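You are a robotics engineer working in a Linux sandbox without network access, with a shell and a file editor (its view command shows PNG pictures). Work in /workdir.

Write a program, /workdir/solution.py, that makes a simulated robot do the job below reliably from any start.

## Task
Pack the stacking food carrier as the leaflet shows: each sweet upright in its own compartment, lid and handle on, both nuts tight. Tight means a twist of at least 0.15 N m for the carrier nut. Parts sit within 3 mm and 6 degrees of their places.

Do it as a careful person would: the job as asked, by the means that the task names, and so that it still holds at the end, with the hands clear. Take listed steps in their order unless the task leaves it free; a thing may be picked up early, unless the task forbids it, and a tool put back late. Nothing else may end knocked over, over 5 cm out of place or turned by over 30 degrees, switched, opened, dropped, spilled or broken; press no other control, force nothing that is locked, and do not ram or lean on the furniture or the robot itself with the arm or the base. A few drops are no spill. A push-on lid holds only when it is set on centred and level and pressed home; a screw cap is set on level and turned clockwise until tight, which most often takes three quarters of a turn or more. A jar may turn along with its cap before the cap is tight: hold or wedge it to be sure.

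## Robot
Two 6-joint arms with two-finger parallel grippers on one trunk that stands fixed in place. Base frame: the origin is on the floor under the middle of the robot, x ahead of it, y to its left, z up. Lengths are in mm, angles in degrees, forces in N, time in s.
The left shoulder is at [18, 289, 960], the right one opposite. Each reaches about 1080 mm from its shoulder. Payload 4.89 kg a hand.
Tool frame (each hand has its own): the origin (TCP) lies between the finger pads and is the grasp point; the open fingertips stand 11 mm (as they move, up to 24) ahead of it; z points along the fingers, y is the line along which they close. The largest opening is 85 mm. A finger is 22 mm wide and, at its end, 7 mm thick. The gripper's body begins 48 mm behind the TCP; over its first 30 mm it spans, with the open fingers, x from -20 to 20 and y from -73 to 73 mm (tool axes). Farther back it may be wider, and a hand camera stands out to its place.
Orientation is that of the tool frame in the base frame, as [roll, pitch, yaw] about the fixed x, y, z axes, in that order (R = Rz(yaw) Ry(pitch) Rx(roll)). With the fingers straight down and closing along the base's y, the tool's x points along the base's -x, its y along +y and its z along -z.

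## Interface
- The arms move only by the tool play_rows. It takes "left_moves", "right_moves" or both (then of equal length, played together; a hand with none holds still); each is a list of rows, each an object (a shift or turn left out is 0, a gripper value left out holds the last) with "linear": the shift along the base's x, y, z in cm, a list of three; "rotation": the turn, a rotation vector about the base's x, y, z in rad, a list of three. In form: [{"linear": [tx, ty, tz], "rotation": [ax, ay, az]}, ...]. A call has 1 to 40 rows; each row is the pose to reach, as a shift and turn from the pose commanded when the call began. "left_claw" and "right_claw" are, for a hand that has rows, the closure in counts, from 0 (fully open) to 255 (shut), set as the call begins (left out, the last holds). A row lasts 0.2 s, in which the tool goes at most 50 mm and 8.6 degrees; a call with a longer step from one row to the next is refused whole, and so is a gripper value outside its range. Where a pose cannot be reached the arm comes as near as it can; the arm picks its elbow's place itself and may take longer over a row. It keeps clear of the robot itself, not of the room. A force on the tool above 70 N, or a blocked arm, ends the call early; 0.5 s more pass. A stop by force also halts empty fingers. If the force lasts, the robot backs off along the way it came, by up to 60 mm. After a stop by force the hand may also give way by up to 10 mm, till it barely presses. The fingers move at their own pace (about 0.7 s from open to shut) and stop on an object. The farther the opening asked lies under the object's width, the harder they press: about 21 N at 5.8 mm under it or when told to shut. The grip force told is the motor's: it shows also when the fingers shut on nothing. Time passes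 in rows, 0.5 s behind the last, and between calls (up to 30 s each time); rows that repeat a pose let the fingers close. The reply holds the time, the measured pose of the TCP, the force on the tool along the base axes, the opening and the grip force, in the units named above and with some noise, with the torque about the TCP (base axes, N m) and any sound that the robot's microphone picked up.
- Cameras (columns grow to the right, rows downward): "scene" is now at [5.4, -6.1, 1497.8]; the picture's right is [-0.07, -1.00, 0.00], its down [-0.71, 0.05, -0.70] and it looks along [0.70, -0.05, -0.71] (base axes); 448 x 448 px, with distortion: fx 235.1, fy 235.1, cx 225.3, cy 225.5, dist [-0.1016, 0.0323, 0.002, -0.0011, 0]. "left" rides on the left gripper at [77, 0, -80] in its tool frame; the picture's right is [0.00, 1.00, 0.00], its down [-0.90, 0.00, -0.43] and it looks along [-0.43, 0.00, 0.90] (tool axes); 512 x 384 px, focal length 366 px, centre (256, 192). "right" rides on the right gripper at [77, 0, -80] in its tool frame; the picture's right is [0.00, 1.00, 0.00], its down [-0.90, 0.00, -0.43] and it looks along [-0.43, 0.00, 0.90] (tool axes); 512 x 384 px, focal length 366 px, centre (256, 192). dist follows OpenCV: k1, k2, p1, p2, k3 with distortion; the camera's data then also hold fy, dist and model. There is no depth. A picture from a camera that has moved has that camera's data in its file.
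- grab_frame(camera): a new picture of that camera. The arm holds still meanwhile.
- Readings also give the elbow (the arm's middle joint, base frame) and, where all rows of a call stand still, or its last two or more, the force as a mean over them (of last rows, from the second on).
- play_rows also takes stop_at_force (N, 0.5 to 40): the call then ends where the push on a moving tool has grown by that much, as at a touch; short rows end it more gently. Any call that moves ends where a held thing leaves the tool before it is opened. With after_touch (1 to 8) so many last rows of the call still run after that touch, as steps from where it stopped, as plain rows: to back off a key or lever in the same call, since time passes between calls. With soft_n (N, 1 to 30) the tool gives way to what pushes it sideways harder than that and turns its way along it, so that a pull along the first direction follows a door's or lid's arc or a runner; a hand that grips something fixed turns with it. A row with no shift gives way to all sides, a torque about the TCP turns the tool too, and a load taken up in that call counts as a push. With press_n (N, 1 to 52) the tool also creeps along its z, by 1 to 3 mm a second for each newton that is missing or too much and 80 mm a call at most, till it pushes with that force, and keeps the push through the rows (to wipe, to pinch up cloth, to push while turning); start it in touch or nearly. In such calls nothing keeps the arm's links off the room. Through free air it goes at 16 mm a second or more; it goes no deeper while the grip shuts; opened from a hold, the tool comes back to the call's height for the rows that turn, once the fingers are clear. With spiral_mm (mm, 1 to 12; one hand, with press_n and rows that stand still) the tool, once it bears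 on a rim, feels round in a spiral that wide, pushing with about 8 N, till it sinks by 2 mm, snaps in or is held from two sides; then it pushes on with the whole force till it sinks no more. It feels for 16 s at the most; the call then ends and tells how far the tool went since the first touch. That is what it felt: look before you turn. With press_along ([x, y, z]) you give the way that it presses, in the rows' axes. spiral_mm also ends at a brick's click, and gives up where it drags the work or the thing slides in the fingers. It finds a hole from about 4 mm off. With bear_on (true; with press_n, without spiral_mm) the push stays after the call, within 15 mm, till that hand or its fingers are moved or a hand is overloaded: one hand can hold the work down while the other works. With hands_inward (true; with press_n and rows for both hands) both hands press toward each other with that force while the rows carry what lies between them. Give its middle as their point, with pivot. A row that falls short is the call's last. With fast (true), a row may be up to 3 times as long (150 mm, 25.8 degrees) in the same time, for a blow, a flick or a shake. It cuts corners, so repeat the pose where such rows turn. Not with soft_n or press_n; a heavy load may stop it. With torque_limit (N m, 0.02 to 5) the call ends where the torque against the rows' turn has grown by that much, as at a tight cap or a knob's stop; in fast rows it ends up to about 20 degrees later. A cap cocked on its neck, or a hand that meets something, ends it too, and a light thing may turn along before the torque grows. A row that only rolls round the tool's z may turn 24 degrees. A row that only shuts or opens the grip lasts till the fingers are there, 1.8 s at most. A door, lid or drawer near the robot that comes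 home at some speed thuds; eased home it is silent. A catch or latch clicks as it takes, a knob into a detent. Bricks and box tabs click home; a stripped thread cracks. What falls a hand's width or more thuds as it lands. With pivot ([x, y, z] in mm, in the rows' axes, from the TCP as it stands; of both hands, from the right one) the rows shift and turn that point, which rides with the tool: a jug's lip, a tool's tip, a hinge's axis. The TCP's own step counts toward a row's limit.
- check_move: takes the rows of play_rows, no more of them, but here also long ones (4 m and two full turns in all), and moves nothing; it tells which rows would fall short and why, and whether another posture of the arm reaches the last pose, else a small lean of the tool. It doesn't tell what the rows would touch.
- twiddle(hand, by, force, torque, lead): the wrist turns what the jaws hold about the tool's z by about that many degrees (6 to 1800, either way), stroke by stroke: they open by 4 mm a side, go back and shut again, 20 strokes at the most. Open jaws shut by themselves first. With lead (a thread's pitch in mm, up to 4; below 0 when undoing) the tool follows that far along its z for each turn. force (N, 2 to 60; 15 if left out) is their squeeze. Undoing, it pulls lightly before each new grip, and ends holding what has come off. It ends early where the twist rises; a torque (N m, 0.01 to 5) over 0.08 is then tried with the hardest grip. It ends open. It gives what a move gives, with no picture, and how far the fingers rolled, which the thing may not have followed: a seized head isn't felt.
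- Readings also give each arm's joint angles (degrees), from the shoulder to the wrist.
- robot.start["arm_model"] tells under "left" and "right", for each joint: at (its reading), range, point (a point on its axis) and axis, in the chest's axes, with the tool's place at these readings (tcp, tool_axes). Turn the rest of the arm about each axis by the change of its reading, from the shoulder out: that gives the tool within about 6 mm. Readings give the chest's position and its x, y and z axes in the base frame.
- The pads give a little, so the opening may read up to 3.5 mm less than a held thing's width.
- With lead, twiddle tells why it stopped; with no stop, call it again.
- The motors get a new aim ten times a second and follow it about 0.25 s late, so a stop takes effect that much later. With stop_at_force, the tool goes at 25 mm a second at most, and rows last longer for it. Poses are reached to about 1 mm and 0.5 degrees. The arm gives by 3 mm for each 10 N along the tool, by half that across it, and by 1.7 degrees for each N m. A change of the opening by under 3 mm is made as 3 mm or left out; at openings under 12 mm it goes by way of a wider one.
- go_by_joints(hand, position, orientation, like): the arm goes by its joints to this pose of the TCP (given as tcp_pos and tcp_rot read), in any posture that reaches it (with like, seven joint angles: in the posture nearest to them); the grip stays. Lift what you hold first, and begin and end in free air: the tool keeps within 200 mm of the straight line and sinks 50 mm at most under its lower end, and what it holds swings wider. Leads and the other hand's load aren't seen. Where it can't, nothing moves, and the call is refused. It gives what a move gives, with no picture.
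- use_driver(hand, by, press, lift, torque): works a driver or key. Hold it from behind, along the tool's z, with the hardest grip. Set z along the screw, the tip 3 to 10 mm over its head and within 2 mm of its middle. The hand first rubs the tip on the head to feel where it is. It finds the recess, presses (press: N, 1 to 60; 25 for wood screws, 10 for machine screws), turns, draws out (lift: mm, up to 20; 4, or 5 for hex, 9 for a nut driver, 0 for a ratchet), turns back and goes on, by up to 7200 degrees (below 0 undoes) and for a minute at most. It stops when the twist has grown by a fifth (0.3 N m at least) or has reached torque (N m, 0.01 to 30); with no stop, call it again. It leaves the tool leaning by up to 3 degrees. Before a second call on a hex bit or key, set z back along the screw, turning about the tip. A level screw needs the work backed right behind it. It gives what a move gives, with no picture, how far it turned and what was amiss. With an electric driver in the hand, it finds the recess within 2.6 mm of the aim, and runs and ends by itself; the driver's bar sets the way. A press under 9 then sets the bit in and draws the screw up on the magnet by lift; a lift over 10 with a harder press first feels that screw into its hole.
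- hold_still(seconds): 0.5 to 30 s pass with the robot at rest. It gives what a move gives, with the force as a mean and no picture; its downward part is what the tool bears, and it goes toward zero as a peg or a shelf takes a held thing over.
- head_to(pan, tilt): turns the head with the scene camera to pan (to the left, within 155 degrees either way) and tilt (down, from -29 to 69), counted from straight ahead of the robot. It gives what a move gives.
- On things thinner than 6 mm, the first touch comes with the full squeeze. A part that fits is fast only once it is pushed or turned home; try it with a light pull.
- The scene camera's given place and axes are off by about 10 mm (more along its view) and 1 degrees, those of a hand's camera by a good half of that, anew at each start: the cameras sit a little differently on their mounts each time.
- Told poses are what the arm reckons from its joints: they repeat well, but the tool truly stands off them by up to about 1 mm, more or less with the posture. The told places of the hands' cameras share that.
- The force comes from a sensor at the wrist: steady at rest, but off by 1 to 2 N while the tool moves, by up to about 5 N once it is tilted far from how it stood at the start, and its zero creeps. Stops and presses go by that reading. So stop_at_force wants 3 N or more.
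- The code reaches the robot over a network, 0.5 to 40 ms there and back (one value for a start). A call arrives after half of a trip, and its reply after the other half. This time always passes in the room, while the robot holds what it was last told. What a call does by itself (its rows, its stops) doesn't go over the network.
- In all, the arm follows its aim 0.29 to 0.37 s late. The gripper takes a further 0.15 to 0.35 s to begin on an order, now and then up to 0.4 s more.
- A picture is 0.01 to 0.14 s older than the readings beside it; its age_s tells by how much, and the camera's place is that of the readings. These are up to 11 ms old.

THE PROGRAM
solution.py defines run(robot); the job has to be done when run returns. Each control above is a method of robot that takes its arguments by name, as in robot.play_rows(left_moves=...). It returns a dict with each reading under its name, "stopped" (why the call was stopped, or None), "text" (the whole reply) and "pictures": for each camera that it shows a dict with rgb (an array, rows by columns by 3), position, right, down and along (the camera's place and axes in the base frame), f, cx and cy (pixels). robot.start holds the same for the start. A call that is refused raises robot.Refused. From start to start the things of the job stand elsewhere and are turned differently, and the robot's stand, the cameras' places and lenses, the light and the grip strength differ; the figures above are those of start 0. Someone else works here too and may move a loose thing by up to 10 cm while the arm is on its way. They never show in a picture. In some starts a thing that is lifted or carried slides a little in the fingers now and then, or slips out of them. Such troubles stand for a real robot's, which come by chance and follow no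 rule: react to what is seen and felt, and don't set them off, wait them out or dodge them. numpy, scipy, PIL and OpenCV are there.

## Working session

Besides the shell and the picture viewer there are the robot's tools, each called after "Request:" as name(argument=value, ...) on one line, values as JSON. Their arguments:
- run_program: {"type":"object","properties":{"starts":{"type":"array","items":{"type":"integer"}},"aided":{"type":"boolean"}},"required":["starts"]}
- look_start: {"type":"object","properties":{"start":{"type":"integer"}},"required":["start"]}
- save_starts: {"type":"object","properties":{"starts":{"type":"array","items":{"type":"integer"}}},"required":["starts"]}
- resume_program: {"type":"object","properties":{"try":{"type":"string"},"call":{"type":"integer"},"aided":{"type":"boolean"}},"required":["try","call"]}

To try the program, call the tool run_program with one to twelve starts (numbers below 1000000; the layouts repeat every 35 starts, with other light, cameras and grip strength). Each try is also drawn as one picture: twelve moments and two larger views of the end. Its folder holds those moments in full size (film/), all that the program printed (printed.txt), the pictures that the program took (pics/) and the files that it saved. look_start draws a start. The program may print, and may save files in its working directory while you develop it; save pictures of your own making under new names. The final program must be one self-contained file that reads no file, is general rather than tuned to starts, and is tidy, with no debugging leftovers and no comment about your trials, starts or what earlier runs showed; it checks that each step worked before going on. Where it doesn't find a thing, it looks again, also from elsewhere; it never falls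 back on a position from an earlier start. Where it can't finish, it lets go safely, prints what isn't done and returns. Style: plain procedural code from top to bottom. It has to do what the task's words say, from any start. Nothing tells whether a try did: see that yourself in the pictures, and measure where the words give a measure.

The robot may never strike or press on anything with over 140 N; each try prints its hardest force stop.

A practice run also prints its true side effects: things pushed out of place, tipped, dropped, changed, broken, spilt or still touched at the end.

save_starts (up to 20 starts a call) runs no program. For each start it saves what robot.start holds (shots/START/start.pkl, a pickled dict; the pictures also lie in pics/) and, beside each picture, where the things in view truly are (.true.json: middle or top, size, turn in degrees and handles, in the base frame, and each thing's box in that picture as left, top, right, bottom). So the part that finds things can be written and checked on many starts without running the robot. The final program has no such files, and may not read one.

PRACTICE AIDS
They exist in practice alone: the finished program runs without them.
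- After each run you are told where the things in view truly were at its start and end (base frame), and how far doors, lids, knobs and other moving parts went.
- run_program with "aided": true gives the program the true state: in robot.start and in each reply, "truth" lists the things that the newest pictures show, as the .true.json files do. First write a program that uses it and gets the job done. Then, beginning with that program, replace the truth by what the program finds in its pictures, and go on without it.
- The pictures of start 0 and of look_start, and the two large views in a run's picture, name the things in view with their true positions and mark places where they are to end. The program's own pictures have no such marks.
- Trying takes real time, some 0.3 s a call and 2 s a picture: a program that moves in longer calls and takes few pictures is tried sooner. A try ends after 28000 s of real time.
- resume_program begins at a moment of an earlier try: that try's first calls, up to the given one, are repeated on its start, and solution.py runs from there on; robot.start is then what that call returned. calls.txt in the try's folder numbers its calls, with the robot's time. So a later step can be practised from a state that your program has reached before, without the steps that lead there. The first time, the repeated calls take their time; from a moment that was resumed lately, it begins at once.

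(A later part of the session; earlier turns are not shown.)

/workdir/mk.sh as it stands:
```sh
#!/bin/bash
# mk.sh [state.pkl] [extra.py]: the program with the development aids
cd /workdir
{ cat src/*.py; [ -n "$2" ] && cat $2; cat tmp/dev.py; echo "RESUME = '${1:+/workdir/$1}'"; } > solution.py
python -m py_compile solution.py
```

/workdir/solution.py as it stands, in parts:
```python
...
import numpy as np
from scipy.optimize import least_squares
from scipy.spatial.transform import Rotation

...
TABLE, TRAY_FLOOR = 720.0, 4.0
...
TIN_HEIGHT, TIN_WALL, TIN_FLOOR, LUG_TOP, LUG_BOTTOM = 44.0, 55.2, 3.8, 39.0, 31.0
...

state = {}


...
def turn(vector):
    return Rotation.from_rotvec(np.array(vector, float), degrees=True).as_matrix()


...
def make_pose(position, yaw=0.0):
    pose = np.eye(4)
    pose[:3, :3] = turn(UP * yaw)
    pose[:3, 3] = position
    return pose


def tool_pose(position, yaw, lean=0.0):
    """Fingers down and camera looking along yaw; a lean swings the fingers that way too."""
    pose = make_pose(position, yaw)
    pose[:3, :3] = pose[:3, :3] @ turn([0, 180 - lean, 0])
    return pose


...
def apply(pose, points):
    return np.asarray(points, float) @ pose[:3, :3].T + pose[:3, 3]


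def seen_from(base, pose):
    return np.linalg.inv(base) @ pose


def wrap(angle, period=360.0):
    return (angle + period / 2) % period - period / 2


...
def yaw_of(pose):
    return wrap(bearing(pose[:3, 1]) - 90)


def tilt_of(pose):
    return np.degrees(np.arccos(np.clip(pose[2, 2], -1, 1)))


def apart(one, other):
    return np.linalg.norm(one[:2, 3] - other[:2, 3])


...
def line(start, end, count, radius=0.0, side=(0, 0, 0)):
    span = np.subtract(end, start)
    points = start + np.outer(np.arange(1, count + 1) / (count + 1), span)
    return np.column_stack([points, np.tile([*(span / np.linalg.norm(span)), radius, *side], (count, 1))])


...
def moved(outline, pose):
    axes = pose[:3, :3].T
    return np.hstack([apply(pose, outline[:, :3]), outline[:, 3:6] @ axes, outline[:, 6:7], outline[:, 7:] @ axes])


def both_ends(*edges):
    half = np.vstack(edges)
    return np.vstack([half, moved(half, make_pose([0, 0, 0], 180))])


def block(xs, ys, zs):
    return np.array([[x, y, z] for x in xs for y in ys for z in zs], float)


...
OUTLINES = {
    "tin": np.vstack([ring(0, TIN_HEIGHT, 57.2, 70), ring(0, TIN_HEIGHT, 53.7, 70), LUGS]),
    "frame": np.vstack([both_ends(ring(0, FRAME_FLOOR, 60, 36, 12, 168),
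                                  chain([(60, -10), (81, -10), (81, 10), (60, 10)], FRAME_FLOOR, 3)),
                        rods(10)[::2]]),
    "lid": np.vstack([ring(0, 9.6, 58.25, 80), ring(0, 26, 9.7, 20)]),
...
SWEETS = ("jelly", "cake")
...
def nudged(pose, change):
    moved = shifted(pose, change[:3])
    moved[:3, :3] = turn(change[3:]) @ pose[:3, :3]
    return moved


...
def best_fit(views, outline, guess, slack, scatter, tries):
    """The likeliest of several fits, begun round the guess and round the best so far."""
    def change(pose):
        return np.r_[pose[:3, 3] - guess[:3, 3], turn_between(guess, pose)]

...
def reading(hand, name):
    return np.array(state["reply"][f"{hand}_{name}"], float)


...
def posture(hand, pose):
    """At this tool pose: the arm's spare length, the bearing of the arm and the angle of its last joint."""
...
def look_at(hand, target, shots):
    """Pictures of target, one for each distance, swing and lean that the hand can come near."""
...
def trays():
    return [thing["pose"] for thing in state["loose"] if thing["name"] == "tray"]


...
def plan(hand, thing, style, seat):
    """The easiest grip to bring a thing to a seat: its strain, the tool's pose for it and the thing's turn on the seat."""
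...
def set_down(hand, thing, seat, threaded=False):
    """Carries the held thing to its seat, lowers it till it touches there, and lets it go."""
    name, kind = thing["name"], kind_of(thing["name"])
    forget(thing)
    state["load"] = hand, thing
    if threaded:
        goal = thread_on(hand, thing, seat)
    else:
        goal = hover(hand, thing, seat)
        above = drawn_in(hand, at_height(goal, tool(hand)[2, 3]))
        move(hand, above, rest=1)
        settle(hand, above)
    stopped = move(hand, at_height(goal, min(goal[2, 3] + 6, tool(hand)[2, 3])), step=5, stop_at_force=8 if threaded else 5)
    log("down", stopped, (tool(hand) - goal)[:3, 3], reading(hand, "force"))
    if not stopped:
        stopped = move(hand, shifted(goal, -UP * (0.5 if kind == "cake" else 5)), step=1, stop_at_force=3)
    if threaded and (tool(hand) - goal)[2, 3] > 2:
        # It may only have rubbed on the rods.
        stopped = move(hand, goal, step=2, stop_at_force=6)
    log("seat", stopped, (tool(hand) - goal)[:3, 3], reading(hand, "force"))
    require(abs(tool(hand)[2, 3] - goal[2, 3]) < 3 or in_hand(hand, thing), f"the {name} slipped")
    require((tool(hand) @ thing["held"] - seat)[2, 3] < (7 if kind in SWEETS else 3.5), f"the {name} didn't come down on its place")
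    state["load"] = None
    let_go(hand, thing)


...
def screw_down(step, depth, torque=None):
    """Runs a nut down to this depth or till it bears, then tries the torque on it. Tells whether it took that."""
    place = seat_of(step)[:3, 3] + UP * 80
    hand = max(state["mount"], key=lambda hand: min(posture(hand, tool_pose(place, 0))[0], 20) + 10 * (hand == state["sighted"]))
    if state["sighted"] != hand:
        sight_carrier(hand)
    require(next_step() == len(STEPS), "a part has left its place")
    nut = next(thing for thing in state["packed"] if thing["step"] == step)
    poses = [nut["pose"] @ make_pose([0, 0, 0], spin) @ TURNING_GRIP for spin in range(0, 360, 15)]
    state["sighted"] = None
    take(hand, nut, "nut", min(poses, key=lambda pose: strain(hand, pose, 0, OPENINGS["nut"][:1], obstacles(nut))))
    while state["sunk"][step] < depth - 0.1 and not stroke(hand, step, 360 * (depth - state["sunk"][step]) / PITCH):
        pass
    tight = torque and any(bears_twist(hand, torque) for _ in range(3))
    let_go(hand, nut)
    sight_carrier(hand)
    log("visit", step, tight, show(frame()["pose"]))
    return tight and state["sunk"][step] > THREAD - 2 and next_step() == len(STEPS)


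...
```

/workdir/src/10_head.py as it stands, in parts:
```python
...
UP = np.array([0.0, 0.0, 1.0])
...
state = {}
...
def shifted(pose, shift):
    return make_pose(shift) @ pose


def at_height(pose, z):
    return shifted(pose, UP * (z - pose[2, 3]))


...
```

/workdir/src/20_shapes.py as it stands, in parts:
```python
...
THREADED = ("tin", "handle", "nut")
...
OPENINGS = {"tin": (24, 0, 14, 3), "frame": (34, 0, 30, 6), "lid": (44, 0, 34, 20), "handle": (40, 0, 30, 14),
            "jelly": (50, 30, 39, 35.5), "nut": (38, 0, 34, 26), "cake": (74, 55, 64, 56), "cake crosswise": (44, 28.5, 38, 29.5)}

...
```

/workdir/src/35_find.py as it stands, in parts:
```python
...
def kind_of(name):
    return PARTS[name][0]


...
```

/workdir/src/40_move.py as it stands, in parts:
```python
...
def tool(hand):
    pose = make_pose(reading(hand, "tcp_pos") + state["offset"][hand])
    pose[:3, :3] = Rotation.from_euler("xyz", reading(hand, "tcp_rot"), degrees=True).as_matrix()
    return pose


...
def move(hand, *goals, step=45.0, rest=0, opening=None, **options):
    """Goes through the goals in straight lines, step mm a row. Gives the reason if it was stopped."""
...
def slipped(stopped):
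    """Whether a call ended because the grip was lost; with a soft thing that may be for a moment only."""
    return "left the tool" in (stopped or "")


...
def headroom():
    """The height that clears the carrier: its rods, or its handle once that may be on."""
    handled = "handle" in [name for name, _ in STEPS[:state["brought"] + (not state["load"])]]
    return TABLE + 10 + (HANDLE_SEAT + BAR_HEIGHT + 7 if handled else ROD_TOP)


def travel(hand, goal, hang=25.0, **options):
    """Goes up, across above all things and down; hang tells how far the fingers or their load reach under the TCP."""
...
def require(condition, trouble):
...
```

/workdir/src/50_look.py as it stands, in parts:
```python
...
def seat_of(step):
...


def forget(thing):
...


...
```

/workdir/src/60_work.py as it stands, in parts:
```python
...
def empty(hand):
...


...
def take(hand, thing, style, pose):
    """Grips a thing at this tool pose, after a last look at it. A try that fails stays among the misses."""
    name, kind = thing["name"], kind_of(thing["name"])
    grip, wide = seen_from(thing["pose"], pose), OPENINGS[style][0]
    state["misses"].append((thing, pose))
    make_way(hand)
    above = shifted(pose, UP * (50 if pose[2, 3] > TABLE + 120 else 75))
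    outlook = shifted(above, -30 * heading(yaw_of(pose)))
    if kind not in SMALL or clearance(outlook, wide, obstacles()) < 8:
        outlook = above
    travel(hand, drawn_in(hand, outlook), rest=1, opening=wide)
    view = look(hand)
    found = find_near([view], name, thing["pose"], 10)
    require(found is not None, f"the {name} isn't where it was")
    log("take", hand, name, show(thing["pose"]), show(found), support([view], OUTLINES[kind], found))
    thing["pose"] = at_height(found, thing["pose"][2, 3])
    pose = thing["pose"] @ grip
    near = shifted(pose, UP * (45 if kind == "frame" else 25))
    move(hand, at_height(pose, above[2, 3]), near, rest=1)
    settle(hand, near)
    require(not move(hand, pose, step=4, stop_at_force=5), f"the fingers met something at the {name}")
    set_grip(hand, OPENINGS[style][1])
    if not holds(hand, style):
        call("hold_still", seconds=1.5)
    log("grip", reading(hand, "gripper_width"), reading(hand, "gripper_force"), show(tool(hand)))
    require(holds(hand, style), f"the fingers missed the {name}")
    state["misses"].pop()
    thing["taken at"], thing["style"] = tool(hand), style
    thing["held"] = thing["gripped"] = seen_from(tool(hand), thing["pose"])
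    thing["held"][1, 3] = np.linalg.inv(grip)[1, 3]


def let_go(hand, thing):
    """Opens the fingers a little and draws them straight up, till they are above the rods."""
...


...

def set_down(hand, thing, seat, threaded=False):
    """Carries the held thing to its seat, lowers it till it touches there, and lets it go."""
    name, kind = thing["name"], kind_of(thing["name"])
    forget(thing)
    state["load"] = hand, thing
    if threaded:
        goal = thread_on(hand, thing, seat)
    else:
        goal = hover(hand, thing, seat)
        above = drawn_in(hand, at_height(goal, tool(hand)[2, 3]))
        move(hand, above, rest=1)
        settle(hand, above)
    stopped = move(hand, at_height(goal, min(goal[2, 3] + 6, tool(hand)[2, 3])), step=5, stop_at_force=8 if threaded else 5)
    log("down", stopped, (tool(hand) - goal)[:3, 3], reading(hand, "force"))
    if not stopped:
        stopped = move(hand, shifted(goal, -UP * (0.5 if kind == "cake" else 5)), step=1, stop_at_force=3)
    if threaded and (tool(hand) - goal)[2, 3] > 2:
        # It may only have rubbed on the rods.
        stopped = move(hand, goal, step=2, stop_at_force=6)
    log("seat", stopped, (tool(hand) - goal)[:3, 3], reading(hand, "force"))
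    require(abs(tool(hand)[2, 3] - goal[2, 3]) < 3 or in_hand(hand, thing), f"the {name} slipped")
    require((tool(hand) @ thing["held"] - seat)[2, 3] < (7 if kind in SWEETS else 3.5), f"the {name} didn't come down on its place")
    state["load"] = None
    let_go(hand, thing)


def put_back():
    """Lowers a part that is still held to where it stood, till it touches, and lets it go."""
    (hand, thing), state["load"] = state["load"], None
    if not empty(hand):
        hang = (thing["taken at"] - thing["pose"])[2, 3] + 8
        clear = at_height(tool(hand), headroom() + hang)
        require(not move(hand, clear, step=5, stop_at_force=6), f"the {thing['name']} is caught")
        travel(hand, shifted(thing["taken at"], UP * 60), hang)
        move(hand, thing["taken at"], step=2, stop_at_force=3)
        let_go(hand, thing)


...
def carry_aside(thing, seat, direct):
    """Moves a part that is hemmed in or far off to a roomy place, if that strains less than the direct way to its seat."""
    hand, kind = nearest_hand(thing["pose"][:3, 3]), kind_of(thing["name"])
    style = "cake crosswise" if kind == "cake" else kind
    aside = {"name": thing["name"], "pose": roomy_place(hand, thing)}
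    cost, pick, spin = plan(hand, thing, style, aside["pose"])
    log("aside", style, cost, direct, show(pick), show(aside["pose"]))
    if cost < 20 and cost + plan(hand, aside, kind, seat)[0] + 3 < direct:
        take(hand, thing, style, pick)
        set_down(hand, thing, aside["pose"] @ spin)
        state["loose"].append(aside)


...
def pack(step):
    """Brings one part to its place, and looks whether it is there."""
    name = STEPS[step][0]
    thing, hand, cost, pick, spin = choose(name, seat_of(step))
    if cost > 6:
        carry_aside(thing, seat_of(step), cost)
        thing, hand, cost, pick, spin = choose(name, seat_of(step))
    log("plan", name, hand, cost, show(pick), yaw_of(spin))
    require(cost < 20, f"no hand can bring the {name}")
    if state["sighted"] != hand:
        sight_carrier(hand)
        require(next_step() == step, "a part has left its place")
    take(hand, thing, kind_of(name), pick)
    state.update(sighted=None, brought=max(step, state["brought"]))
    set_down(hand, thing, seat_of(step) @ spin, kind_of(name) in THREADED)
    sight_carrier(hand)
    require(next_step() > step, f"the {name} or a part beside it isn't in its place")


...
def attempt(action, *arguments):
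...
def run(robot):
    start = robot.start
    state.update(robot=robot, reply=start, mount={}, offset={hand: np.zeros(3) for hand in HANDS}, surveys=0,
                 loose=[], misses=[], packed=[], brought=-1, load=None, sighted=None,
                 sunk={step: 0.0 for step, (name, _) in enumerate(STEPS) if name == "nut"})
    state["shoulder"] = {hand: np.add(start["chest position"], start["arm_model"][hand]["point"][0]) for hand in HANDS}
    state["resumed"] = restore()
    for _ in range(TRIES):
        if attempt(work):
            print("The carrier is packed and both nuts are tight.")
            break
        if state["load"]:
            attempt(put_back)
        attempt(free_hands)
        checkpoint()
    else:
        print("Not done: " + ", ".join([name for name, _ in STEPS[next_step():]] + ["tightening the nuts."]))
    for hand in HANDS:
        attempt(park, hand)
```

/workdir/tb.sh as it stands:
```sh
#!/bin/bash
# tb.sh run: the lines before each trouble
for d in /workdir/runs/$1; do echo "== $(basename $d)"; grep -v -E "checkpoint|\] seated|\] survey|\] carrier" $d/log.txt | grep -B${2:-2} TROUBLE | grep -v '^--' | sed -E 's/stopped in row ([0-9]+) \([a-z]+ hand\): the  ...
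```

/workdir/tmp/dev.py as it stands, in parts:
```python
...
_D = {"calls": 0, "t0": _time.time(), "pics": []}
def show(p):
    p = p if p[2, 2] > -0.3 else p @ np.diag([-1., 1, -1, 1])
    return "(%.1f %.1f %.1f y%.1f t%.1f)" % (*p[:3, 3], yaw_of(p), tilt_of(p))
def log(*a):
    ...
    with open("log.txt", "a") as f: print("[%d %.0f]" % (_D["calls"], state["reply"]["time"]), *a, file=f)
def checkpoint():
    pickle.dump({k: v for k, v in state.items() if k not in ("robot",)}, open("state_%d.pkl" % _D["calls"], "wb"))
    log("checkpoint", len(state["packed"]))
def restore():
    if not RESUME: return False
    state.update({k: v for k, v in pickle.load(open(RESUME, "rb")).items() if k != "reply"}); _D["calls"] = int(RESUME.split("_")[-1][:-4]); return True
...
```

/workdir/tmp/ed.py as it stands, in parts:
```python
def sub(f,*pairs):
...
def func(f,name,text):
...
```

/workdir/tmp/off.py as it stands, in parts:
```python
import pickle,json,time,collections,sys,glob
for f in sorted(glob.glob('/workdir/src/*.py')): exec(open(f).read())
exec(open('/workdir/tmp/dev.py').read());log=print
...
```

Request:
resume_program(try="028_start45", call=567, aided=true)

```text
start 45: the program ran to its end; ended at 1293 s after 1 calls; force stops 0; side effects: none; picture: runs/030_start45/film.png
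truly, at the start (base frame, mm): carrier frame middle [706.0, 110.0, 803.0], turned 172.0 degrees; blue carrier tin middle [694.0, 363.0, 746.0], turned -43.0 degrees; yellow carrier tin middle [690.0, 495.0, 746.0], turned -43.0 degrees; white carrier tin middle [837.0, 367.0, 746.0], turned -43.0 degrees; carrier lid middle [834.0, 499.0, 738.0], turned -88.0 degrees; carrier handle middle [866.0, -161.0, 751.0], turned -90.0 degrees; green jelly mould middle [643.0, -97.0, 738.0], turned -90.0 degrees; green jelly mould middle [618.0, -307.0, 738.0], turned -49.0 degrees; green jelly mould middle [643.0, -229.0, 738.0], turned -90.0 degrees; green jelly mould middle [855.0, -283.0, 738.0], turned 6.0 degrees; pink jelly mould middle [711.0, -97.0, 738.0], turned -90.0 degrees; pink jelly mould middle [711.0, -163.0, 738.0], turned -90.0 degrees; pink jelly mould middle [720.0, -273.0, 738.0], turned 178.0 degrees; pink jelly mould middle [715.0, -362.0, 734.0], turned 32.0 degrees; layer cake middle [788.0, -111.0, 737.0], turned -90.0 degrees; layer cake middle [783.0, -216.0, 737.0], turned -122.0 degrees
truly, at the end (base frame, mm): carrier frame middle [705.0, 114.0, 803.0], turned 165.0 degrees; blue carrier tin middle [705.0, 113.0, 750.0], turned -15.0 degrees; yellow carrier tin middle [705.0, 114.0, 794.0], turned -15.0 degrees; white carrier tin middle [705.0, 114.0, 838.0], turned -15.0 degrees; carrier lid middle [705.0, 113.0, 868.0], turned -117.0 degrees; carrier handle middle [705.0, 114.0, 891.0], turned 165.0 degrees; carrier nut middle [774.0, 95.0, 877.0], turned 179.0 degrees; carrier nut middle [637.0, 132.0, 877.0], turned 53.0 degrees; brown tin tray middle [764.0, 431.0, 726.0], turned -88.0 degrees
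The carrier is packed and both nuts are tight.
sim 1293 real 4 calls 554
```

```bash
cd /workdir && for d in runs/02[468]_start*; do echo -n "$(basename $d): "; awk '/take .* cake/{f=1;next} f&&/grip/{printf "[%s/%s] ",$4,$5} f&&/left the tool/{printf "LEFT "} f&&/TROUBLE/{printf "TROUBLE "} /carrier|survey/{f=0} /aside/{printf "(aside %s %s %s) ",$4,$6,$7}' $d/log.txt; echo; done
```

```text
024_start17: [52.0/3.5] [53.7/2.6] 
024_start18: [53.3/3.2] [53.6/2.6] 
024_start20: [53.6/2.2] LEFT LEFT [54.0/1.2] 
024_start21: [54.0/2.8] [53.6/2.6] 
024_start22: [54.5/2.2] TROUBLE TROUBLE [54.5/2.7] 
024_start23: LEFT [53.6/2.2] [48.1/10.1] TROUBLE LEFT [54.0/1.9] 
024_start24: [54.0/2.2] [53.5/2.9] 
024_start25: [54.4/2.6] [55.2/3.7] 
024_start26: 
024_start27: [51.9/3.3] [53.8/2.2] 
024_start28: [54.0/1.9] [53.6/2.1] 
024_start29: LEFT [53.5/2.6] LEFT LEFT [58.4/11.8] TROUBLE [53.5/2.3] 
026_start30: [55.2/2.0] [55.2/1.9] 
026_start31: [54.7/2.0] [55.3/1.7] 
026_start32: [55.7/1.5] [55.7/1.8] 
026_start33: [55.6/1.6] LEFT LEFT [55.1/1.9] 
026_start34: [54.8/2.2] [55.2/1.5] 
026_start36: [54.7/1.5] (aside cake 0.12 18.84) [27.9/2.5] [54.3/1.8] 
026_start37: [55.2/1.6] (aside cake 0.15 6.62) [55.6/1.6] 
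026_start39: [55.7/1.5] (aside cake 2.34 6.64) LEFT [55.7/1.5] (aside nut 15.33 (727.2) 
026_start40: LEFT [55.2/0.8] LEFT [54.7/1.3] 
026_start41: [55.4/1.7] (aside cake 0.13 19.03) [28.9/2.3] LEFT [55.4/1.8] 
026_start54: [55.2/1.6] LEFT [55.2/1.6] 
026_start57: [55.2/1.8] (aside cake 0.04 19.05) [28.5/2.6] [53.1/2.9] 
028_start43: [54.0/2.4] LEFT [55.1/1.0] 
028_start44: [55.2/1.0] (aside cake 0.40 7.75) [28.8/1.9] TROUBLE (aside cake 0.40 7.69) [27.9/2.8] TROUBLE (aside cake 0.39 7.49) [28.8/2.3] TROUBLE (aside cake 0.39 8.11) LEFT [28.3/0.6] (aside cake 999.22 1002.64) [54.8/0.1] TROUBLE (aside cake 999.22 1002.64) 
028_start45: LEFT [55.5/1.8] [55.1/2.0] 
028_start47: LEFT [55.2/1.5] LEFT [55.2/1.8] 
028_start48: [54.5/1.9] [54.0/2.8] 
028_start50: [55.2/2.0] (aside cake 0.21 10.53) [28.3/2.1] [53.5/3.0] 
028_start51: [55.1/2.3] (aside cake 0.54 6.29) LEFT [55.1/1.8] 
028_start56: [54.3/2.7] [54.0/1.8] 
028_start61: [54.9/1.7] [55.1/1.5] 
028_start66: [55.2/1.9] [53.6/2.1] 
028_start70: [55.2/2.1] [55.6/2.2] LEFT TROUBLE [55.2/1.0] 
028_start73: [55.2/2.6] [55.7/1.7] 
```

```bash
cd /workdir && ./tb.sh '028_start70' 5 | cut -c1-220; ./tb.sh '028_start47' 5 | cut -c1-220; grep -h "aside" runs/02[0-9]_start*/log.txt | cut -c1-100
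```

```text
== 028_start70
[292 680] plan cake right 4.22 (829.8 -371.7 751 y-53.4 t10) 0.00
[294 684] take right cake (833 -376.2 724 y36.6) (833.6 -375.2 724 y37.6) 0.94
[297 690] grip 55.6 2.2 (830.3 -370.7 751.3 y-52.4 t9.9)
[298 690] STOP stopped in row 8 (right hand): the held thing left the tool;
[298 690] SOUND ['heard: thud']
[299 694] TROUBLE the cake slipped
== 028_start47
[310 719] seat None [-0.68 0.22 -0.04] [-0.5 -0.3 0.5]
[316 729] plan lid left 0.02 (899.7 402.7 763 y13) 0.00
[323 750] take left lid (899.7 402.7 724 y88) (900.1 403.2 724.3 y88) 0.97
[326 755] grip 20 31.1 (899.8 403.5 763 y12.8 t0.3)
[327 755] STOP stopped in row 5 (left hand): the held thing left the tool; 
[328 759] TROUBLE the lid slipped
[297 688] aside cake crosswise 0.12 18.84 (905.3 -307.6 757.0 y22.4 t0.0) (829.7 -284.8 724.0 y22.4 
[312 723] aside cake crosswise 0.15 6.62 (857.5 -333.1 757.0 y22.5 t0.0) (737.7 -235.6 724.0 y22.5 t
[328 782] aside cake crosswise 2.34 6.64 (950.3 -276.9 757.0 y-10.0 t0.0) (816.2 -179.7 724.0 y170.0
[393 916] aside nut 0.09 15.33 (727.2 -281.5 754.2 y-2.0 t0.0) (827.3 -188.5 724.0 y88.0 t0.0)
[288 671] aside cake crosswise 0.13 19.03 (855.3 -306.6 757.0 y26.1 t0.0) (756.5 -267.8 724.0 y26.1 
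[464 1092] aside cake crosswise 0.04 19.05 (909.1 -229.5 757.0 y12.4 t0.0) (828.5 -224.7 724.0 y12.4
[357 843] aside cake crosswise 0.40 7.75 (794.5 -229.6 757.0 y85.7 t0.0) (709.9 -183.5 724.0 y85.7 t
[391 909] aside cake crosswise 0.40 7.69 (794.7 -229.2 757.0 y85.6 t0.0) (709.9 -183.5 724.0 y85.6 t
[425 986] aside cake crosswise 0.39 7.49 (794.5 -229.0 757.0 y85.0 t0.0) (709.8 -184.9 724.0 y85.0 t
[459 1057] aside cake crosswise 0.39 8.11 (794.2 -229.9 757.0 y85.1 t0.0) (710.1 -183.6 724.0 y85.1 
[502 1146] aside cake crosswise 999.22 1002.64 (1037.7 -123.5 753.0 y101.7 t0.0) (710.2 -183.6 724.0
[556 1264] aside cake crosswise 999.22 1002.64 (1037.3 -115.2 753.0 y100.2 t0.0) (709.6 -183.5 724.0
[283 681] aside cake crosswise 0.21 10.53 (807.8 -228.8 757.0 y43.9 t0.0) (719.7 -213.0 724.0 y43.9 
[279 659] aside cake crosswise 0.54 6.29 (853.2 -338.5 757.0 y-88.0 t0.0) (688.7 -206.9 724.0 y92.0 
```

```bash
cd /workdir && cp -r src src_028 && cat tmp/ed.py && python - <<'E'
import sys; sys.path.insert(0,'tmp')
from ed import *
func('40','set_grip','''def go_on(hand, goal, **options):
    """A move that goes on to its goal even where the grip is lost."""
    for _ in range(4):
        stopped = move(hand, goal, **options)
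        if not slipped(stopped):
            break
    return stopped


def set_grip(hand, opening):
    go_on(hand, tool(hand), opening=opening)
''')
func('60','put_back','''def put_on_tray(hand, thing):
    """Lowers a part that is still held to its own pose, till it touches, and lets it go."""
    state["load"] = None
    if not empty(hand):
        goal = thing["pose"] @ np.linalg.inv(thing["gripped"])
        hang = (goal - thing["pose"])[2, 3] + 8
        clear = at_height(tool(hand), headroom() + hang)
        require(not go_on(hand, clear, step=5, stop_at_force=6), f"the {thing['name']} is caught")
        travel(hand, shifted(goal, UP * 60), hang)
        go_on(hand, goal, step=2, stop_at_force=3)
        let_go(hand, thing)
''')
sub('60','''    thing["taken at"], thing["style"] = tool(hand), style
''','''    thing["style"] = style
''','''        set_down(hand, thing, aside["pose"] @ spin)
        state["loose"].append(aside)
''','''        thing["pose"] = aside["pose"] @ spin
        put_on_tray(hand, thing)
''','attempt(put_back)','attempt(put_on_tray, *state["load"])',
'def set_down(hand, thing, seat, threaded=False):','def set_down(hand, thing, seat):',
'''    name, kind = thing["name"], kind_of(thing["name"])
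    forget(thing)
''','''    name, kind = thing["name"], kind_of(thing["name"])
    threaded = kind in THREADED
    forget(thing)
''',', seat_of(step) @ spin, kind_of(name) in THREADED)',', seat_of(step) @ spin)')
sub('20','(44, 28.5, 38, 29.5)','(44, 28, 38, 29.5)')
E
grep -n "unproject\|tilt_of" src/*.py; awk 'length>120 && !/^ *log\(/ {print FILENAME": "FNR": "length}' src/*.py | wc -l; python -m pyflakes --version; python -m black --version
```

```text
def sub(f,*pairs):
    f='/workdir/'+(f if '/' in f else [__import__('glob').glob('/workdir/src/'+f+'*')[0][9:]][0]);s=open(f).read()
    for a,b in zip(pairs[::2],pairs[1::2]):
        assert a in s,(f,a)
        s=s.replace(a,b)
    open(f,'w').write(s)
def func(f,name,text):
    import re,glob
    f=glob.glob('/workdir/src/'+f+'*')[0];s=open(f).read()
    m=re.search(r'^def '+name+r'\(.*?(?=^\S|\Z)',s,re.S|re.M);assert m,name
    open(f,'w').write(s[:m.start()]+(text.strip('\n')+'\n\n\n' if text else '')+s[m.end():])
src/10_head.py:94:def tilt_of(pose):
src/30_see.py:22:def unproject(view, pixel, z):
26
python3.13: No module named pyflakes
python3.13: No module named black
```

```bash
cd /workdir && awk 'length>120 && !/^ *log\(/ {print FILENAME": "FNR": "$0}' src/*.py; grep -n "^def \|^[A-Z_, ]* = " src/*.py | wc -l
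```

```text
src/20_shapes.py: 62:     "cake": both_ends(line((-30, 16, 25), (30, 16, 25), 24, side=(0, -1, 0)), line((30, -16, 25), (30, 16, 25), 13, side=(-1, 0, 0)),
src/20_shapes.py: 63:                       line((-30, 16, 21.4), (30, 16, 21.4), 24, side=(0, 1, 0)), line((30, -16, 21.4), (30, 16, 21.4), 13, side=(1, 0, 0))),
src/20_shapes.py: 68:          "handle": [block(range(-32, 33, 8), (-7, 7), (BAR_HEIGHT - 3, BAR_HEIGHT + 4)), block((-36, 36), (-4, 4), (15, 25, 35, 45))]}
src/20_shapes.py: 92:             "jelly": (50, 30, 39, 35.5), "nut": (38, 0, 34, 26), "cake": (74, 55, 64, 56), "cake crosswise": (44, 28, 38, 29.5)}
src/20_shapes.py: 99:     "lid": [(lean / 10, tool_pose([min(4 - lean / 5, 0), 0, min(39 + lean / 5, 43)], 0, lean)) for lean in range(0, 41, 10)],
src/20_shapes.py: 103:     "cake": [(abs(y) / 10 + lean / 10, tool_pose([0, y - lean / 4, 27], 90, lean)) for y in (0, 3, -3) for lean in (0, 10)],
src/30_see.py: 112:     cell = max(0.8, size / 55, span / 170, 1.3 * np.mean([np.linalg.norm(v["camera"][:3, 3] - centre) / v["f"] for v in views]))
src/35_find.py: 9:     return best_fit(views, OUTLINES[kind_of(name)], guess, [9, 9, height_slack, 0, 0, 9 * spin], [1.5, 1.5, 0, 0, 0, spin], tries)
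src/35_find.py: 65:             sightings.append((number, apply(np.linalg.inv(pose), points), pixels + across * miss[:, None], across * weight[:, None]))
src/40_move.py: 56:     count = int(np.ceil(max(np.linalg.norm(shift) / step, np.hypot(swing, np.linalg.norm(rest)) / min(step / 3, 7.5), 1)))
src/50_look.py: 10:     """The free and reachable tool pose with target in clear sight that is nearest to this lean and swing off the arm."""
src/50_look.py: 48:             state["offset"][hand] = UP * (TABLE + TRAY_FLOOR - np.percentile([thing["pose"][2, 3] for thing in things], 65))
src/50_look.py: 55:         views = look_at(hand, tin["pose"][:3, 3] + UP * TIN_HEIGHT, [(190, 100, -5), (320, 80, -5, -110), (220, 0, 28), (320, -80, -5, -110), (190, -100, -5)])
src/50_look.py: 79:     rounds = ([(20, 830), (2, 800), (-22, 850)], [(-31, 930), (-20, 700), (-12, 930), (0, 680), (10, 930), (20, 700), (30, 900)])
src/50_look.py: 130:     if pose is None or apart(pose, seat) > aside or abs((pose - seat)[2, 3]) > above or abs(yaw_of(seen_from(seat, pose))) > 5:
src/60_work.py: 8:     misses = sum(apart(pose, tried) < 15 and abs(wrap(yaw_of(pose) - yaw_of(tried), 180)) < 25 for _, tried in state["misses"])
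src/60_work.py: 13:     """The easiest grip to bring a thing to a seat: its strain, the tool's pose for it and the thing's turn on the seat."""
src/60_work.py: 78:         places += [make_pose(spot, yaw_of(thing["pose"])) for spot in apply(middle, block(range(-60, 61, 10), range(-70, 71, 10), [0]))]
src/60_work.py: 84:         return np.clip(reach, -60, 10).sum() + 3 * min(max(reach), 10) + min(room, 30) + 20 * min(room, 10) - apart(place, thing["pose"]) / 50
src/60_work.py: 95:         (cost, pose, _), hand = min(((plan(hand, thing, "frame", thing["pose"]), hand) for hand in state["mount"]), key=lambda one: one[0][0])
src/60_work.py: 99:         require(not move(hand, shifted(tool(hand), UP * 18), shifted(goal, UP * 18), shifted(goal, UP * 6), step=14), "the frame slipped")
src/60_work.py: 169:     stopped = move(hand, at_height(goal, min(goal[2, 3] + 6, tool(hand)[2, 3])), step=5, stop_at_force=8 if threaded else 5)
src/60_work.py: 178:     require((tool(hand) @ thing["held"] - seat)[2, 3] < (7 if kind in SWEETS else 3.5), f"the {name} didn't come down on its place")
src/60_work.py: 205:     spots = [spot for tray in trays() for spot in apply(tray, block(range(-100, 101, 10), range(-110, 111, 10), [TRAY_FLOOR]))]
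src/60_work.py: 212:     """Moves a part that is hemmed in or far off to a roomy place, if that strains less than the direct way to its seat."""
src/60_work.py: 291:     hand = max(state["mount"], key=lambda hand: min(posture(hand, tool_pose(place, 0))[0], 20) + 10 * (hand == state["sighted"]))
150
```

```bash
cd /workdir && python - <<'E'
import sys; sys.path.insert(0,'tmp')
from ed import *
func('10','tilt_of','')
func('30','unproject','')
sub('tmp/dev.py','def show(p):','def tilt_of(pose): return np.degrees(np.arccos(np.clip(pose[2, 2], -1, 1)))\ndef show(p):')
sub('20','''both_ends(line((-30, 16, 25), (30, 16, 25), 24, side=(0, -1, 0)), line((30, -16, 25), (30, 16, 25), 13, side=(-1, 0, 0)),
                      line((-30, 16, 21.4), (30, 16, 21.4), 24, side=(0, 1, 0)), line((30, -16, 21.4), (30, 16, 21.4), 13, side=(1, 0, 0))),''',
'''both_ends(line((-30, 16, 25), (30, 16, 25), 24, side=(0, -1, 0)),
                      line((30, -16, 25), (30, 16, 25), 13, side=(-1, 0, 0)),
                      line((-30, 16, 21.4), (30, 16, 21.4), 24, side=(0, 1, 0)),
                      line((30, -16, 21.4), (30, 16, 21.4), 13, side=(1, 0, 0))),''',
'''BAR_HEIGHT + 4)), block((-36''','''BAR_HEIGHT + 4)),
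                    block((-36''',
'''"nut": (38, 0, 34, 26), "cake"''','''"nut": (38, 0, 34, 26),
            "cake"''',
''', 43)], 0, lean)) for lean''',''', 43)], 0, lean))
            for lean''',
'''27], 90, lean)) for y in''','''27], 90, lean))
             for y in''')
sub('30','''    cell = max(0.8, size / 55, span / 170, 1.3 * np.mean([np.linalg.norm(v["camera"][:3, 3] - centre) / v["f"] for v in views]))
''','''    pixel = np.mean([np.linalg.norm(view["camera"][:3, 3] - centre) / view["f"] for view in views])
    cell = max(0.8, size / 55, span / 170, 1.3 * pixel)
''','''    moved = shifted(pose, change[:3])
    moved[:3, :3] = turn(change[3:]) @ pose[:3, :3]
    return moved
''','''    pose = shifted(pose, change[:3])
    pose[:3, :3] = turn(change[3:]) @ pose[:3, :3]
    return pose
''')
sub('35','''    return best_fit(views, OUTLINES[kind_of(name)], guess, [9, 9, height_slack, 0, 0, 9 * spin], [1.5, 1.5, 0, 0, 0, spin], tries)
''','''    slack, scatter = [9, 9, height_slack, 0, 0, 9 * spin], [1.5, 1.5, 0, 0, 0, spin]
    return best_fit(views, OUTLINES[kind_of(name)], guess, slack, scatter, tries)
''','''            sightings.append((number, apply(np.linalg.inv(pose), points), pixels + across * miss[:, None], across * weight[:, None]))
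''','''            edges = pixels + across * miss[:, None]
            sightings.append((number, apply(np.linalg.inv(pose), points), edges, across * weight[:, None]))
''')
sub('40','''    count = int(np.ceil(max(np.linalg.norm(shift) / step, np.hypot(swing, np.linalg.norm(rest)) / min(step / 3, 7.5), 1)))
''','''    angle = np.hypot(swing, np.linalg.norm(rest))
    count = int(np.ceil(max(np.linalg.norm(shift) / step, angle / min(step / 3, 7.5), 1)))
''')
sub('50','''"""The free and reachable tool pose with target in clear sight that is nearest to this lean and swing off the arm."""''',
'''"""A free and reachable tool pose with target in clear sight, nearest to this lean and swing off the arm."""''',
'''            state["offset"][hand] = UP * (TABLE + TRAY_FLOOR - np.percentile([thing["pose"][2, 3] for thing in things], 65))
''','''            floor = np.percentile([thing["pose"][2, 3] for thing in things], 65)
            state["offset"][hand] = UP * (TABLE + TRAY_FLOOR - floor)
''','''        views = look_at(hand, tin["pose"][:3, 3] + UP * TIN_HEIGHT, [(190, 100, -5), (320, 80, -5, -110), (220, 0, 28), (320, -80, -5, -110), (190, -100, -5)])
''','''        shots = [(190, 100, -5), (320, 80, -5, -110), (220, 0, 28), (320, -80, -5, -110), (190, -100, -5)]
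        views = look_at(hand, tin["pose"][:3, 3] + UP * TIN_HEIGHT, shots)
''','''(-22, 850)], [(-31''','''(-22, 850)],
              [(-31''',
'''    if pose is None or apart(pose, seat) > aside or abs((pose - seat)[2, 3]) > above or abs(yaw_of(seen_from(seat, pose))) > 5:
        return []
''','''    if pose is None or abs(yaw_of(seen_from(seat, pose))) > 5:
        return []
    if apart(pose, seat) > aside or abs((pose - seat)[2, 3]) > above:
        return []
''')
sub('60','''    misses = sum(apart(pose, tried) < 15 and abs(wrap(yaw_of(pose) - yaw_of(tried), 180)) < 25 for _, tried in state["misses"])
''','''    misses = sum(apart(pose, tried) < 15 and abs(wrap(yaw_of(pose) - yaw_of(tried), 180)) < 25
                 for _, tried in state["misses"])
''','''"""The easiest grip to bring a thing to a seat: its strain, the tool's pose for it and the thing's turn on the seat."""''',
'''"""The easiest way to bring a thing to a seat: its strain, the pose to grip it and its turn on the seat."""''',
'''        places += [make_pose(spot, yaw_of(thing["pose"])) for spot in apply(middle, block(range(-60, 61, 10), range(-70, 71, 10), [0]))]
''','''        spots = apply(middle, block(range(-60, 61, 10), range(-70, 71, 10), [0]))
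        places += [make_pose(spot, yaw_of(thing["pose"])) for spot in spots]
''','''        return np.clip(reach, -60, 10).sum() + 3 * min(max(reach), 10) + min(room, 30) + 20 * min(room, 10) - apart(place, thing["pose"]) / 50
''','''        ease = np.clip(reach, -60, 10).sum() + 3 * min(max(reach), 10)
        return ease + min(room, 30) + 20 * min(room, 10) - apart(place, thing["pose"]) / 50
''','''        (cost, pose, _), hand = min(((plan(hand, thing, "frame", thing["pose"]), hand) for hand in state["mount"]), key=lambda one: one[0][0])
''','''        plans = [(*plan(hand, thing, "frame", thing["pose"]), hand) for hand in state["mount"]]
        cost, pose, _, hand = min(plans, key=lambda one: one[0])
''','''        require(not move(hand, shifted(tool(hand), UP * 18), shifted(goal, UP * 18), shifted(goal, UP * 6), step=14), "the frame slipped")
''','''        path = shifted(tool(hand), UP * 18), shifted(goal, UP * 18), shifted(goal, UP * 6)
        require(not move(hand, *path, step=14), "the frame slipped")
''','''    stopped = move(hand, at_height(goal, min(goal[2, 3] + 6, tool(hand)[2, 3])), step=5, stop_at_force=8 if threaded else 5)
    log("down", stopped, (tool(hand) - goal)[:3, 3], reading(hand, "force"))
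    if not stopped:
        stopped = move(''','''    near = at_height(goal, min(goal[2, 3] + 6, tool(hand)[2, 3]))
    if not move(hand, near, step=5, stop_at_force=8 if threaded else 5):
        move(''','''        stopped = move(hand, goal, step=2, stop_at_force=6)
    log("seat", stopped, ''','''        move(hand, goal, step=2, stop_at_force=6)
    log("seat", ''',
'''    require((tool(hand) @ thing["held"] - seat)[2, 3] < (7 if kind in SWEETS else 3.5), f"the {name} didn't come down on its place")
''','''    short = (tool(hand) @ thing["held"] - seat)[2, 3]
    require(short < (7 if kind in SWEETS else 3.5), f"the {name} didn't come down on its place")
''','''    spots = [spot for tray in trays() for spot in apply(tray, block(range(-100, 101, 10), range(-110, 111, 10), [TRAY_FLOOR]))]
''','''    grid = block(range(-100, 101, 10), range(-110, 111, 10), [TRAY_FLOOR])
    spots = [spot for tray in trays() for spot in apply(tray, grid)]
''','''"""Moves a part that is hemmed in or far off to a roomy place, if that strains less than the direct way to its seat."""''',
'''"""Moves a part that is hemmed in or far off to a roomy place, if that strains less than the direct way."""''',
'''    place = seat_of(step)[:3, 3] + UP * 80
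    hand = max(state["mount"], key=lambda hand: min(posture(hand, tool_pose(place, 0))[0], 20) + 10 * (hand == state["sighted"]))
''','''    above = tool_pose(seat_of(step)[:3, 3] + UP * 80, 0)
    hand = max(state["mount"], key=lambda hand: min(posture(hand, above)[0], 20) + 10 * (hand == state["sighted"]))
''')
sub('10','''state = {}
''','''# How often the job is taken up again after some trouble.
TRIES = 12

state = {}
''')
E
cat > tmp/final.py <<'E'
import glob,re,ast,builtins
s=''.join(open(f).read() for f in sorted(glob.glob('/workdir/src/*.py')))
out=[];lines=s.split('\n');i=0
while i<len(lines):
    l=lines[i];t=l.strip();i+=1
    if t.startswith(('log(','checkpoint()')) or 'restore()' in t: continue
    if t.endswith('#DEV'): out.append(lines[i][4:]);i+=1;continue
    out.append(l)
s=re.sub(r'\n{4,}','\n\n\n','\n'.join(out)).rstrip()+'\n'
open('/workdir/solution.py','w').write(s)
tree=ast.parse(s)
loads={n.id for n in ast.walk(tree) if isinstance(n,ast.Name) and isinstance(n.ctx,ast.Load)}
top={n.name for n in tree.body if isinstance(n,ast.FunctionDef)}|{m.id for n in tree.body if isinstance(n,ast.Assign) for t in n.targets for m in ast.walk(t) if isinstance(m,ast.Name)}|{'np','cv2','least_squares','Rotation'}
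print('unused top:',top-loads-{'run'})
for f in tree.body:
    if isinstance(f,ast.FunctionDef):
        st={n.id for n in ast.walk(f) if isinstance(n,ast.Name) and isinstance(n.ctx,ast.Store)}|{n.arg for n in ast.walk(f) if isinstance(n,ast.arg)}|{n.name for n in ast.walk(f) if isinstance(n,(ast.FunctionDef,ast.ExceptHandler)) and n is not f and n.name}
        ld={n.id for n in ast.walk(f) if isinstance(n,ast.Name) and isinstance(n.ctx,ast.Load)}
        if st-ld-{'_'}: print(f.name,'unused',st-ld-{'_'})
        if ld-st-top-set(dir(builtins)): print(f.name,'UNDEFINED',ld-st-top-set(dir(builtins)))
        if st&top: print(f.name,'shadows',st&top)
print(len(s.split('\n')),'lines, longest',max(map(len,s.split('\n'))))
E
python tmp/final.py; ./mk.sh runs/028_start44/state_357.pkl; ls runs/028_start44/state_35*
```

```text
unused top: set()
make_view shadows {'tool'}
search unused {'score'}
1254 lines, longest 120
runs/028_start44/state_357.pkl
```

Request:
resume_program(try="028_start44", call=357, aided=true)

```text
start 44: the program ran to its end; ended at 1497 s after 275 calls; force stops 0; side effects: rt lapis1 broken; picture: runs/031_start44/film.png
truly, at the start (base frame, mm): carrier frame middle [769.0, 116.0, 803.0], turned 59.0 degrees; blue carrier tin middle [694.0, 362.0, 746.0], turned -52.0 degrees; yellow carrier tin middle [709.0, 493.0, 746.0], turned -52.0 degrees; white carrier tin middle [837.0, 345.0, 746.0], turned -52.0 degrees; carrier lid middle [852.0, 476.0, 738.0], turned -97.0 degrees; carrier handle middle [869.0, -158.0, 751.0], turned -92.0 degrees; green jelly mould middle [636.0, -93.0, 738.0], turned -91.0 degrees; green jelly mould middle [628.0, -170.0, 738.0], turned 38.0 degrees; green jelly mould middle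 [635.0, -225.0, 738.0], turned -91.0 degrees; green jelly mould middle [634.0, -291.0, 738.0], turned -91.0 degrees; pink jelly mould middle [704.0, -94.0, 738.0], turned -91.0 degrees; pink jelly mould middle [754.0, -351.0, 734.0], turned 93.0 degrees; pink jelly mould middle [703.0, -226.0, 738.0], turned -91.0 degrees; pink jelly mould middle [697.0, -363.0, 734.0], turned 60.0 degrees; layer cake middle [781.0, -109.0, 737.0], turned -91.0 degrees; layer cake middle [796.0, -229.0, 737.0], turned -95.0 degrees
truly, at the end (base frame, mm): carrier frame middle [741.0, 36.0, 803.0], turned 26.0 degrees; blue carrier tin middle [740.0, 36.0, 750.0], turned 26.0 degrees; yellow carrier tin middle [741.0, 36.0, 794.0], turned -154.0 degrees; white carrier tin middle [741.0, 36.0, 838.0], turned 26.0 degrees; carrier lid middle [740.0, 36.0, 868.0], turned -159.0 degrees; carrier handle middle [742.0, 36.0, 891.0], turned -154.0 degrees; carrier nut middle [677.0, 6.0, 877.0], turned -105.0 degrees; carrier nut middle [805.0, 67.0, 877.0], turned -171.0 degrees
The carrier is packed and both nuts are tight.
sim 1497 real 1712 calls 632
```

```bash
cd /workdir && grep -vE "checkpoint|seated|carrier |over|entry" runs/031_start44/log.txt | cut -c1-230
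```

```text
[362 856] aside cake crosswise 0.40 7.75 (794.5 -229.6 757.0 y85.7 t0.0) (709.9 -183.5 724.0 y85.7 t0.0)
[365 865] take right cake (794.5 -229.6 724.0 y85.7 t0.0) (794.2 -228.7 723.8 y85.4 t0.0) 0.91
[368 869] STOP stopped in row 1 (right hand): the held thing left the tool;
[370 875] grip 28.3 0.8 (794.6 -229.0 757.7 y85.4 t0.1)
[375 893] plan cake right 3.67 (704.4 -183.1 751.0 y-4.3 t10.0) 0.00
[381 906] take right cake (709.9 -183.5 724.0 y85.7 t0.0) (710.1 -183.1 724.0 y85.9 t0.0) 0.92
[385 912] grip 55.2 1.7 (704.7 -182.1 751.1 y-4.2 t10.0)
[387 915] in hand [ 0.61 -0.    0.1 ] [ 0.05 -1.26 -0.03] 0.80 [ 0.09 -0.    0.58] [-0.02 -1.62 -0.1 ] 0.81
[392 924] seat [-0.11  0.37 -0.04] [-0.3  0.3  1.3]
[398 934] plan lid left 0.01 (851.1 475.7 763.0 y13.0 t0.0) 0.00
[405 954] take left lid (851.1 475.7 724.0 y88.0 t0.0) (851.7 475.9 724.3 y88.0 t0.0) 0.96
[408 960] grip 19.9 29.7 (852.0 475.3 763.4 y13.1 t0.2)
[410 964] in hand [ 0.25 -0.06 -0.6 ] [ 0.04 -0.26 -0.  ] 0.86 [ 0.2   0.01 -0.93] [ 0.14  0.02 -0.  ] 0.86
[414 971] seat [-0.05 -0.15  0.1 ] [0.6 0.1 1.5]
[420 980] plan handle right 0.29 (868.4 -167.2 784.0 y88.2 t0.0) 0.00
[427 998] take right handle (868.7 -158.2 724.0 y88.2 t0.0) (868.5 -157.6 724.1 y88.2 t0.0) 0.81
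[430 1004] grip 13.7 30.0 (868.5 -166.5 784.3 y88.3 t0.2)
[432 1007] in hand [0.09 0.07 0.02] [-0.28 -0.04 -0.38] 0.60 [ 0.24  0.2  -1.52] [-0.41 -0.17 -0.52] 0.63
[436 1015] seat [ 0.4   0.   -0.92] [0.5 0.1 1.7]
[442 1027] plan nut right 0.32 (792.9 -289.6 754.2 y58.0 t0.0) 0.00
[444 1032] take right nut (792.9 -289.6 724.0 y88.0 t0.0) (792.8 -288.7 724.0 y88.0 t0.0) 0.93
[448 1038] grip 26.0 29.6 (792.8 -288.9 754.3 y58.1 t0.2)
[450 1043] in hand [ 0.01 -0.06  0.03] [ 0.03  0.37 -0.  ] 0.79 [-0.06 -0.04  0.1 ] [ 0.06  0.53 -0.  ] 0.79
[454 1049] seat [ 0.    0.2  -0.03] [0.1 0.5 1.3]
[460 1060] plan nut right 0.39 (851.2 -363.3 750.2 y-92.0 t0.0) 150.00
[462 1070] take right nut (851.2 -363.3 720.0 y88.0 t0.0) (851.4 -363.1 720.0 y88.0 t0.0) 0.97
[467 1077] grip 26.0 29.3 (851.2 -362.8 751.0 y-92.0 t0.1)
[469 1082] in hand [0.27 0.07 0.06] [-0.08  0.14 -0.  ] 0.81 [0.04 0.06 0.37] [-0.18 -0.02 -0.  ] 0.81
[474 1090] seat [-0.3  -0.2  -0.06] [-0.6 -0.3  0.9]
[482 1104] take right nut (749.0 124.8 875.9 y59.8 t0.0) (748.5 124.6 875.9 y59.8 t0.0) 0.92
[486 1110] grip 26.0 30.3 (749.2 125.0 903.7 y59.8 t0.1)
[488 1114] stroke 185.22 None 0.52 (749.0 124.5 903.2 y-125.7 t0.3) [-1.5 -2.9  0.2] [-0.11  0.13  0.01] 13.3
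[492 1124] stroke 310.14 None 1.38 (749.0 124.9 903.0 y-125.7 t0.1) [-0.1  0.5  0.4] [-0.07  0.01  0.  ] 14.0
[496 1136] stroke 310.19 None 2.24 (749.0 124.8 902.2 y-125.4 t0.2) [-0.3  0.3  0.8] [-0.02  0.01 -0.01] 10.9
[500 1147] stroke 310.01 None 3.10 (749.1 125.0 901.1 y-125.3 t0.3) [-0.5  0.5 -1.1] [-0.11 -0.01 -0.03] 14.5
[504 1157] stroke 309.89 None 3.96 (749.4 125.1 900.6 y-125.4 t0.2) [0.4 0.2 0.6] [-0.02  0.01  0.  ] 14.6
[508 1166] stroke 310.42 None 4.82 (749.3 125.1 899.9 y-125.8 t0.1) [0.2 0.2 3.7] [-0.06 -0.01  0.01] 11.0
[512 1177] stroke 279.14 None 5.60 (749.3 124.9 898.1 y-94.5 t0.1) [-0.2 -0.4 -1.6] [ 0.02  0.03 -0.01] 14.5
[518 1190] visit 15 None (713.1 63.7 720.0 y59.8 t0.0)
[520 1193] take right nut (676.8 2.1 875.9 y59.8 t0.0) (676.6 2.6 875.9 y59.8 t0.0) 0.89
[523 1198] grip 26.0 29.5 (677.3 3.2 905.1 y59.7 t0.0)
[525 1204] stroke 190.57 None 0.53 (676.5 2.3 904.5 y-130.9 t0.2) [-3.  -4.4  3.6] [0.   0.12 0.  ] 12.5
[529 1214] stroke 309.70 None 1.39 (676.8 2.6 903.3 y-131.1 t0.1) [0.4 0.2 0.7] [-0.06  0.05  0.02] 12.0
[533 1224] stroke 310.52 None 2.25 (676.8 2.9 902.2 y-131.1 t0.0) [ 0.1 -0.2  0.3] [0.01 0.05 0.  ] 13.5
[537 1235] stroke 310.19 None 3.12 (677.4 3.1 901.1 y-130.9 t0.2) [ 0.7 -0.2 -1.7] [ 0.    0.04 -0.06] 14.3
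[541 1245] stroke 309.97 None 3.98 (676.9 2.8 901.2 y-130.9 t0.2) [0.3 0.  0.1] [-0.01  0.05  0.02] 12.2
[545 1255] stroke 309.66 None 4.84 (676.9 2.8 900.1 y-130.6 t0.3) [-0.7 -0.5  0.8] [-0.1  -0.03  0.01] 13.5
[549 1265] stroke 309.96 None 5.70 (676.9 2.8 899.3 y-131.1 t0.1) [0.2 0.2 1.7] [-0.03  0.01 -0.01] 14.6
[553 1271] STOP stopped in row 8 (right hand): the torque grew by the amount
[553 1274] stroke 310.09 stopped in row 8 (right hand): the torque grew by the amount 6.14 (676.5 3.0 898.5 y20.7 t0.3) [-0.6 -0.3  0.3] [ 0.01  0.06 -0.16] 11.3
[554 1274] STOP the twist at the wrist rose to the torque asked for
[554 1288] twist 0.22 ['fingers rolled: 5.0', 'strokes: 2', 'stopped: the twist at the wrist rose to the torque asked for']
[560 1299] visit 16 True (712.7 63.9 720.0 y59.6 t0.0)
[562 1303] take right nut (749.3 125.6 870.3 y59.6 t0.0) (749.5 125.5 870.2 y59.6 t0.0) 0.92
[565 1308] grip 26.0 29.9 (749.4 125.9 898.0 y59.8 t0.0)
[567 1309] STOP stopped in row 5 (right hand): the torque grew by the amount
[567 1312] stroke 185.19 stopped in row 5 (right hand): the torque grew by the amount 5.84 (749.5 125.4 897.7 y-24.8 t0.1) [-0.7 -0.5  0.7] [-0.02  0.06 -0.1 ] 13.1
[568 1318] twist 0.22 ['fingers rolled: 20.0', 'strokes: 1']
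[569 1324] twist 0.22 ['fingers rolled: 20.0', 'strokes: 1']
[570 1330] twist 0.22 ['fingers rolled: 20.0', 'strokes: 1']
[576 1341] visit 15 False (713.0 64.1 720.0 y59.7 t0.0)
[578 1345] take right nut (676.7 2.5 869.8 y59.7 t0.0) (676.7 3.3 869.7 y59.7 t0.0) 0.84
[581 1350] grip 25.6 30.3 (677.0 3.2 898.8 y59.9 t0.3)
[582 1356] twist 0.22 ['fingers rolled: 20.0', 'strokes: 1']
[583 1356] STOP the twist at the wrist rose to the torque asked for
[583 1370] twist 0.22 ['fingers rolled: 0.0', 'strokes: 2', 'stopped: the twist at the wrist rose to the torque asked for']
[589 1381] visit 16 True (727.5 52.1 720.0 y43.3 t0.0)
[596 1399] take left nut (781.6 99.8 870.1 y42.4 t0.0) (781.5 100.2 870.0 y42.4 t0.0) 0.93
[600 1405] grip 25.6 30.0 (781.8 100.1 898.4 y42.3 t0.2)
[601 1410] twist 0.22 ['fingers rolled: 20.0', 'strokes: 1']
[602 1410] STOP the twist at the wrist rose to the torque asked for
[602 1425] twist 0.22 ['fingers rolled: 0.0', 'strokes: 2', 'stopped: the twist at the wrist rose to the torque asked for']
[608 1436] visit 15 True (729.1 52.2 720.0 y42.2 t0.0)
[610 1439] take left nut (676.2 4.8 869.8 y42.2 t0.0) (676.6 5.4 869.7 y42.2 t0.0) 0.83
[615 1446] grip 25.6 29.9 (676.7 4.8 898.5 y42.0 t0.2)
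[616 1452] twist 0.22 ['fingers rolled: 20.0', 'strokes: 1']
[617 1452] STOP the twist at the wrist rose to the torque asked for
[617 1466] twist 0.22 ['fingers rolled: 0.0', 'strokes: 2', 'stopped: the twist at the wrist rose to the torque asked for']
[631 1493] visit 16 True (740.6 36.1 720.0 y26.0 t0.0)
```

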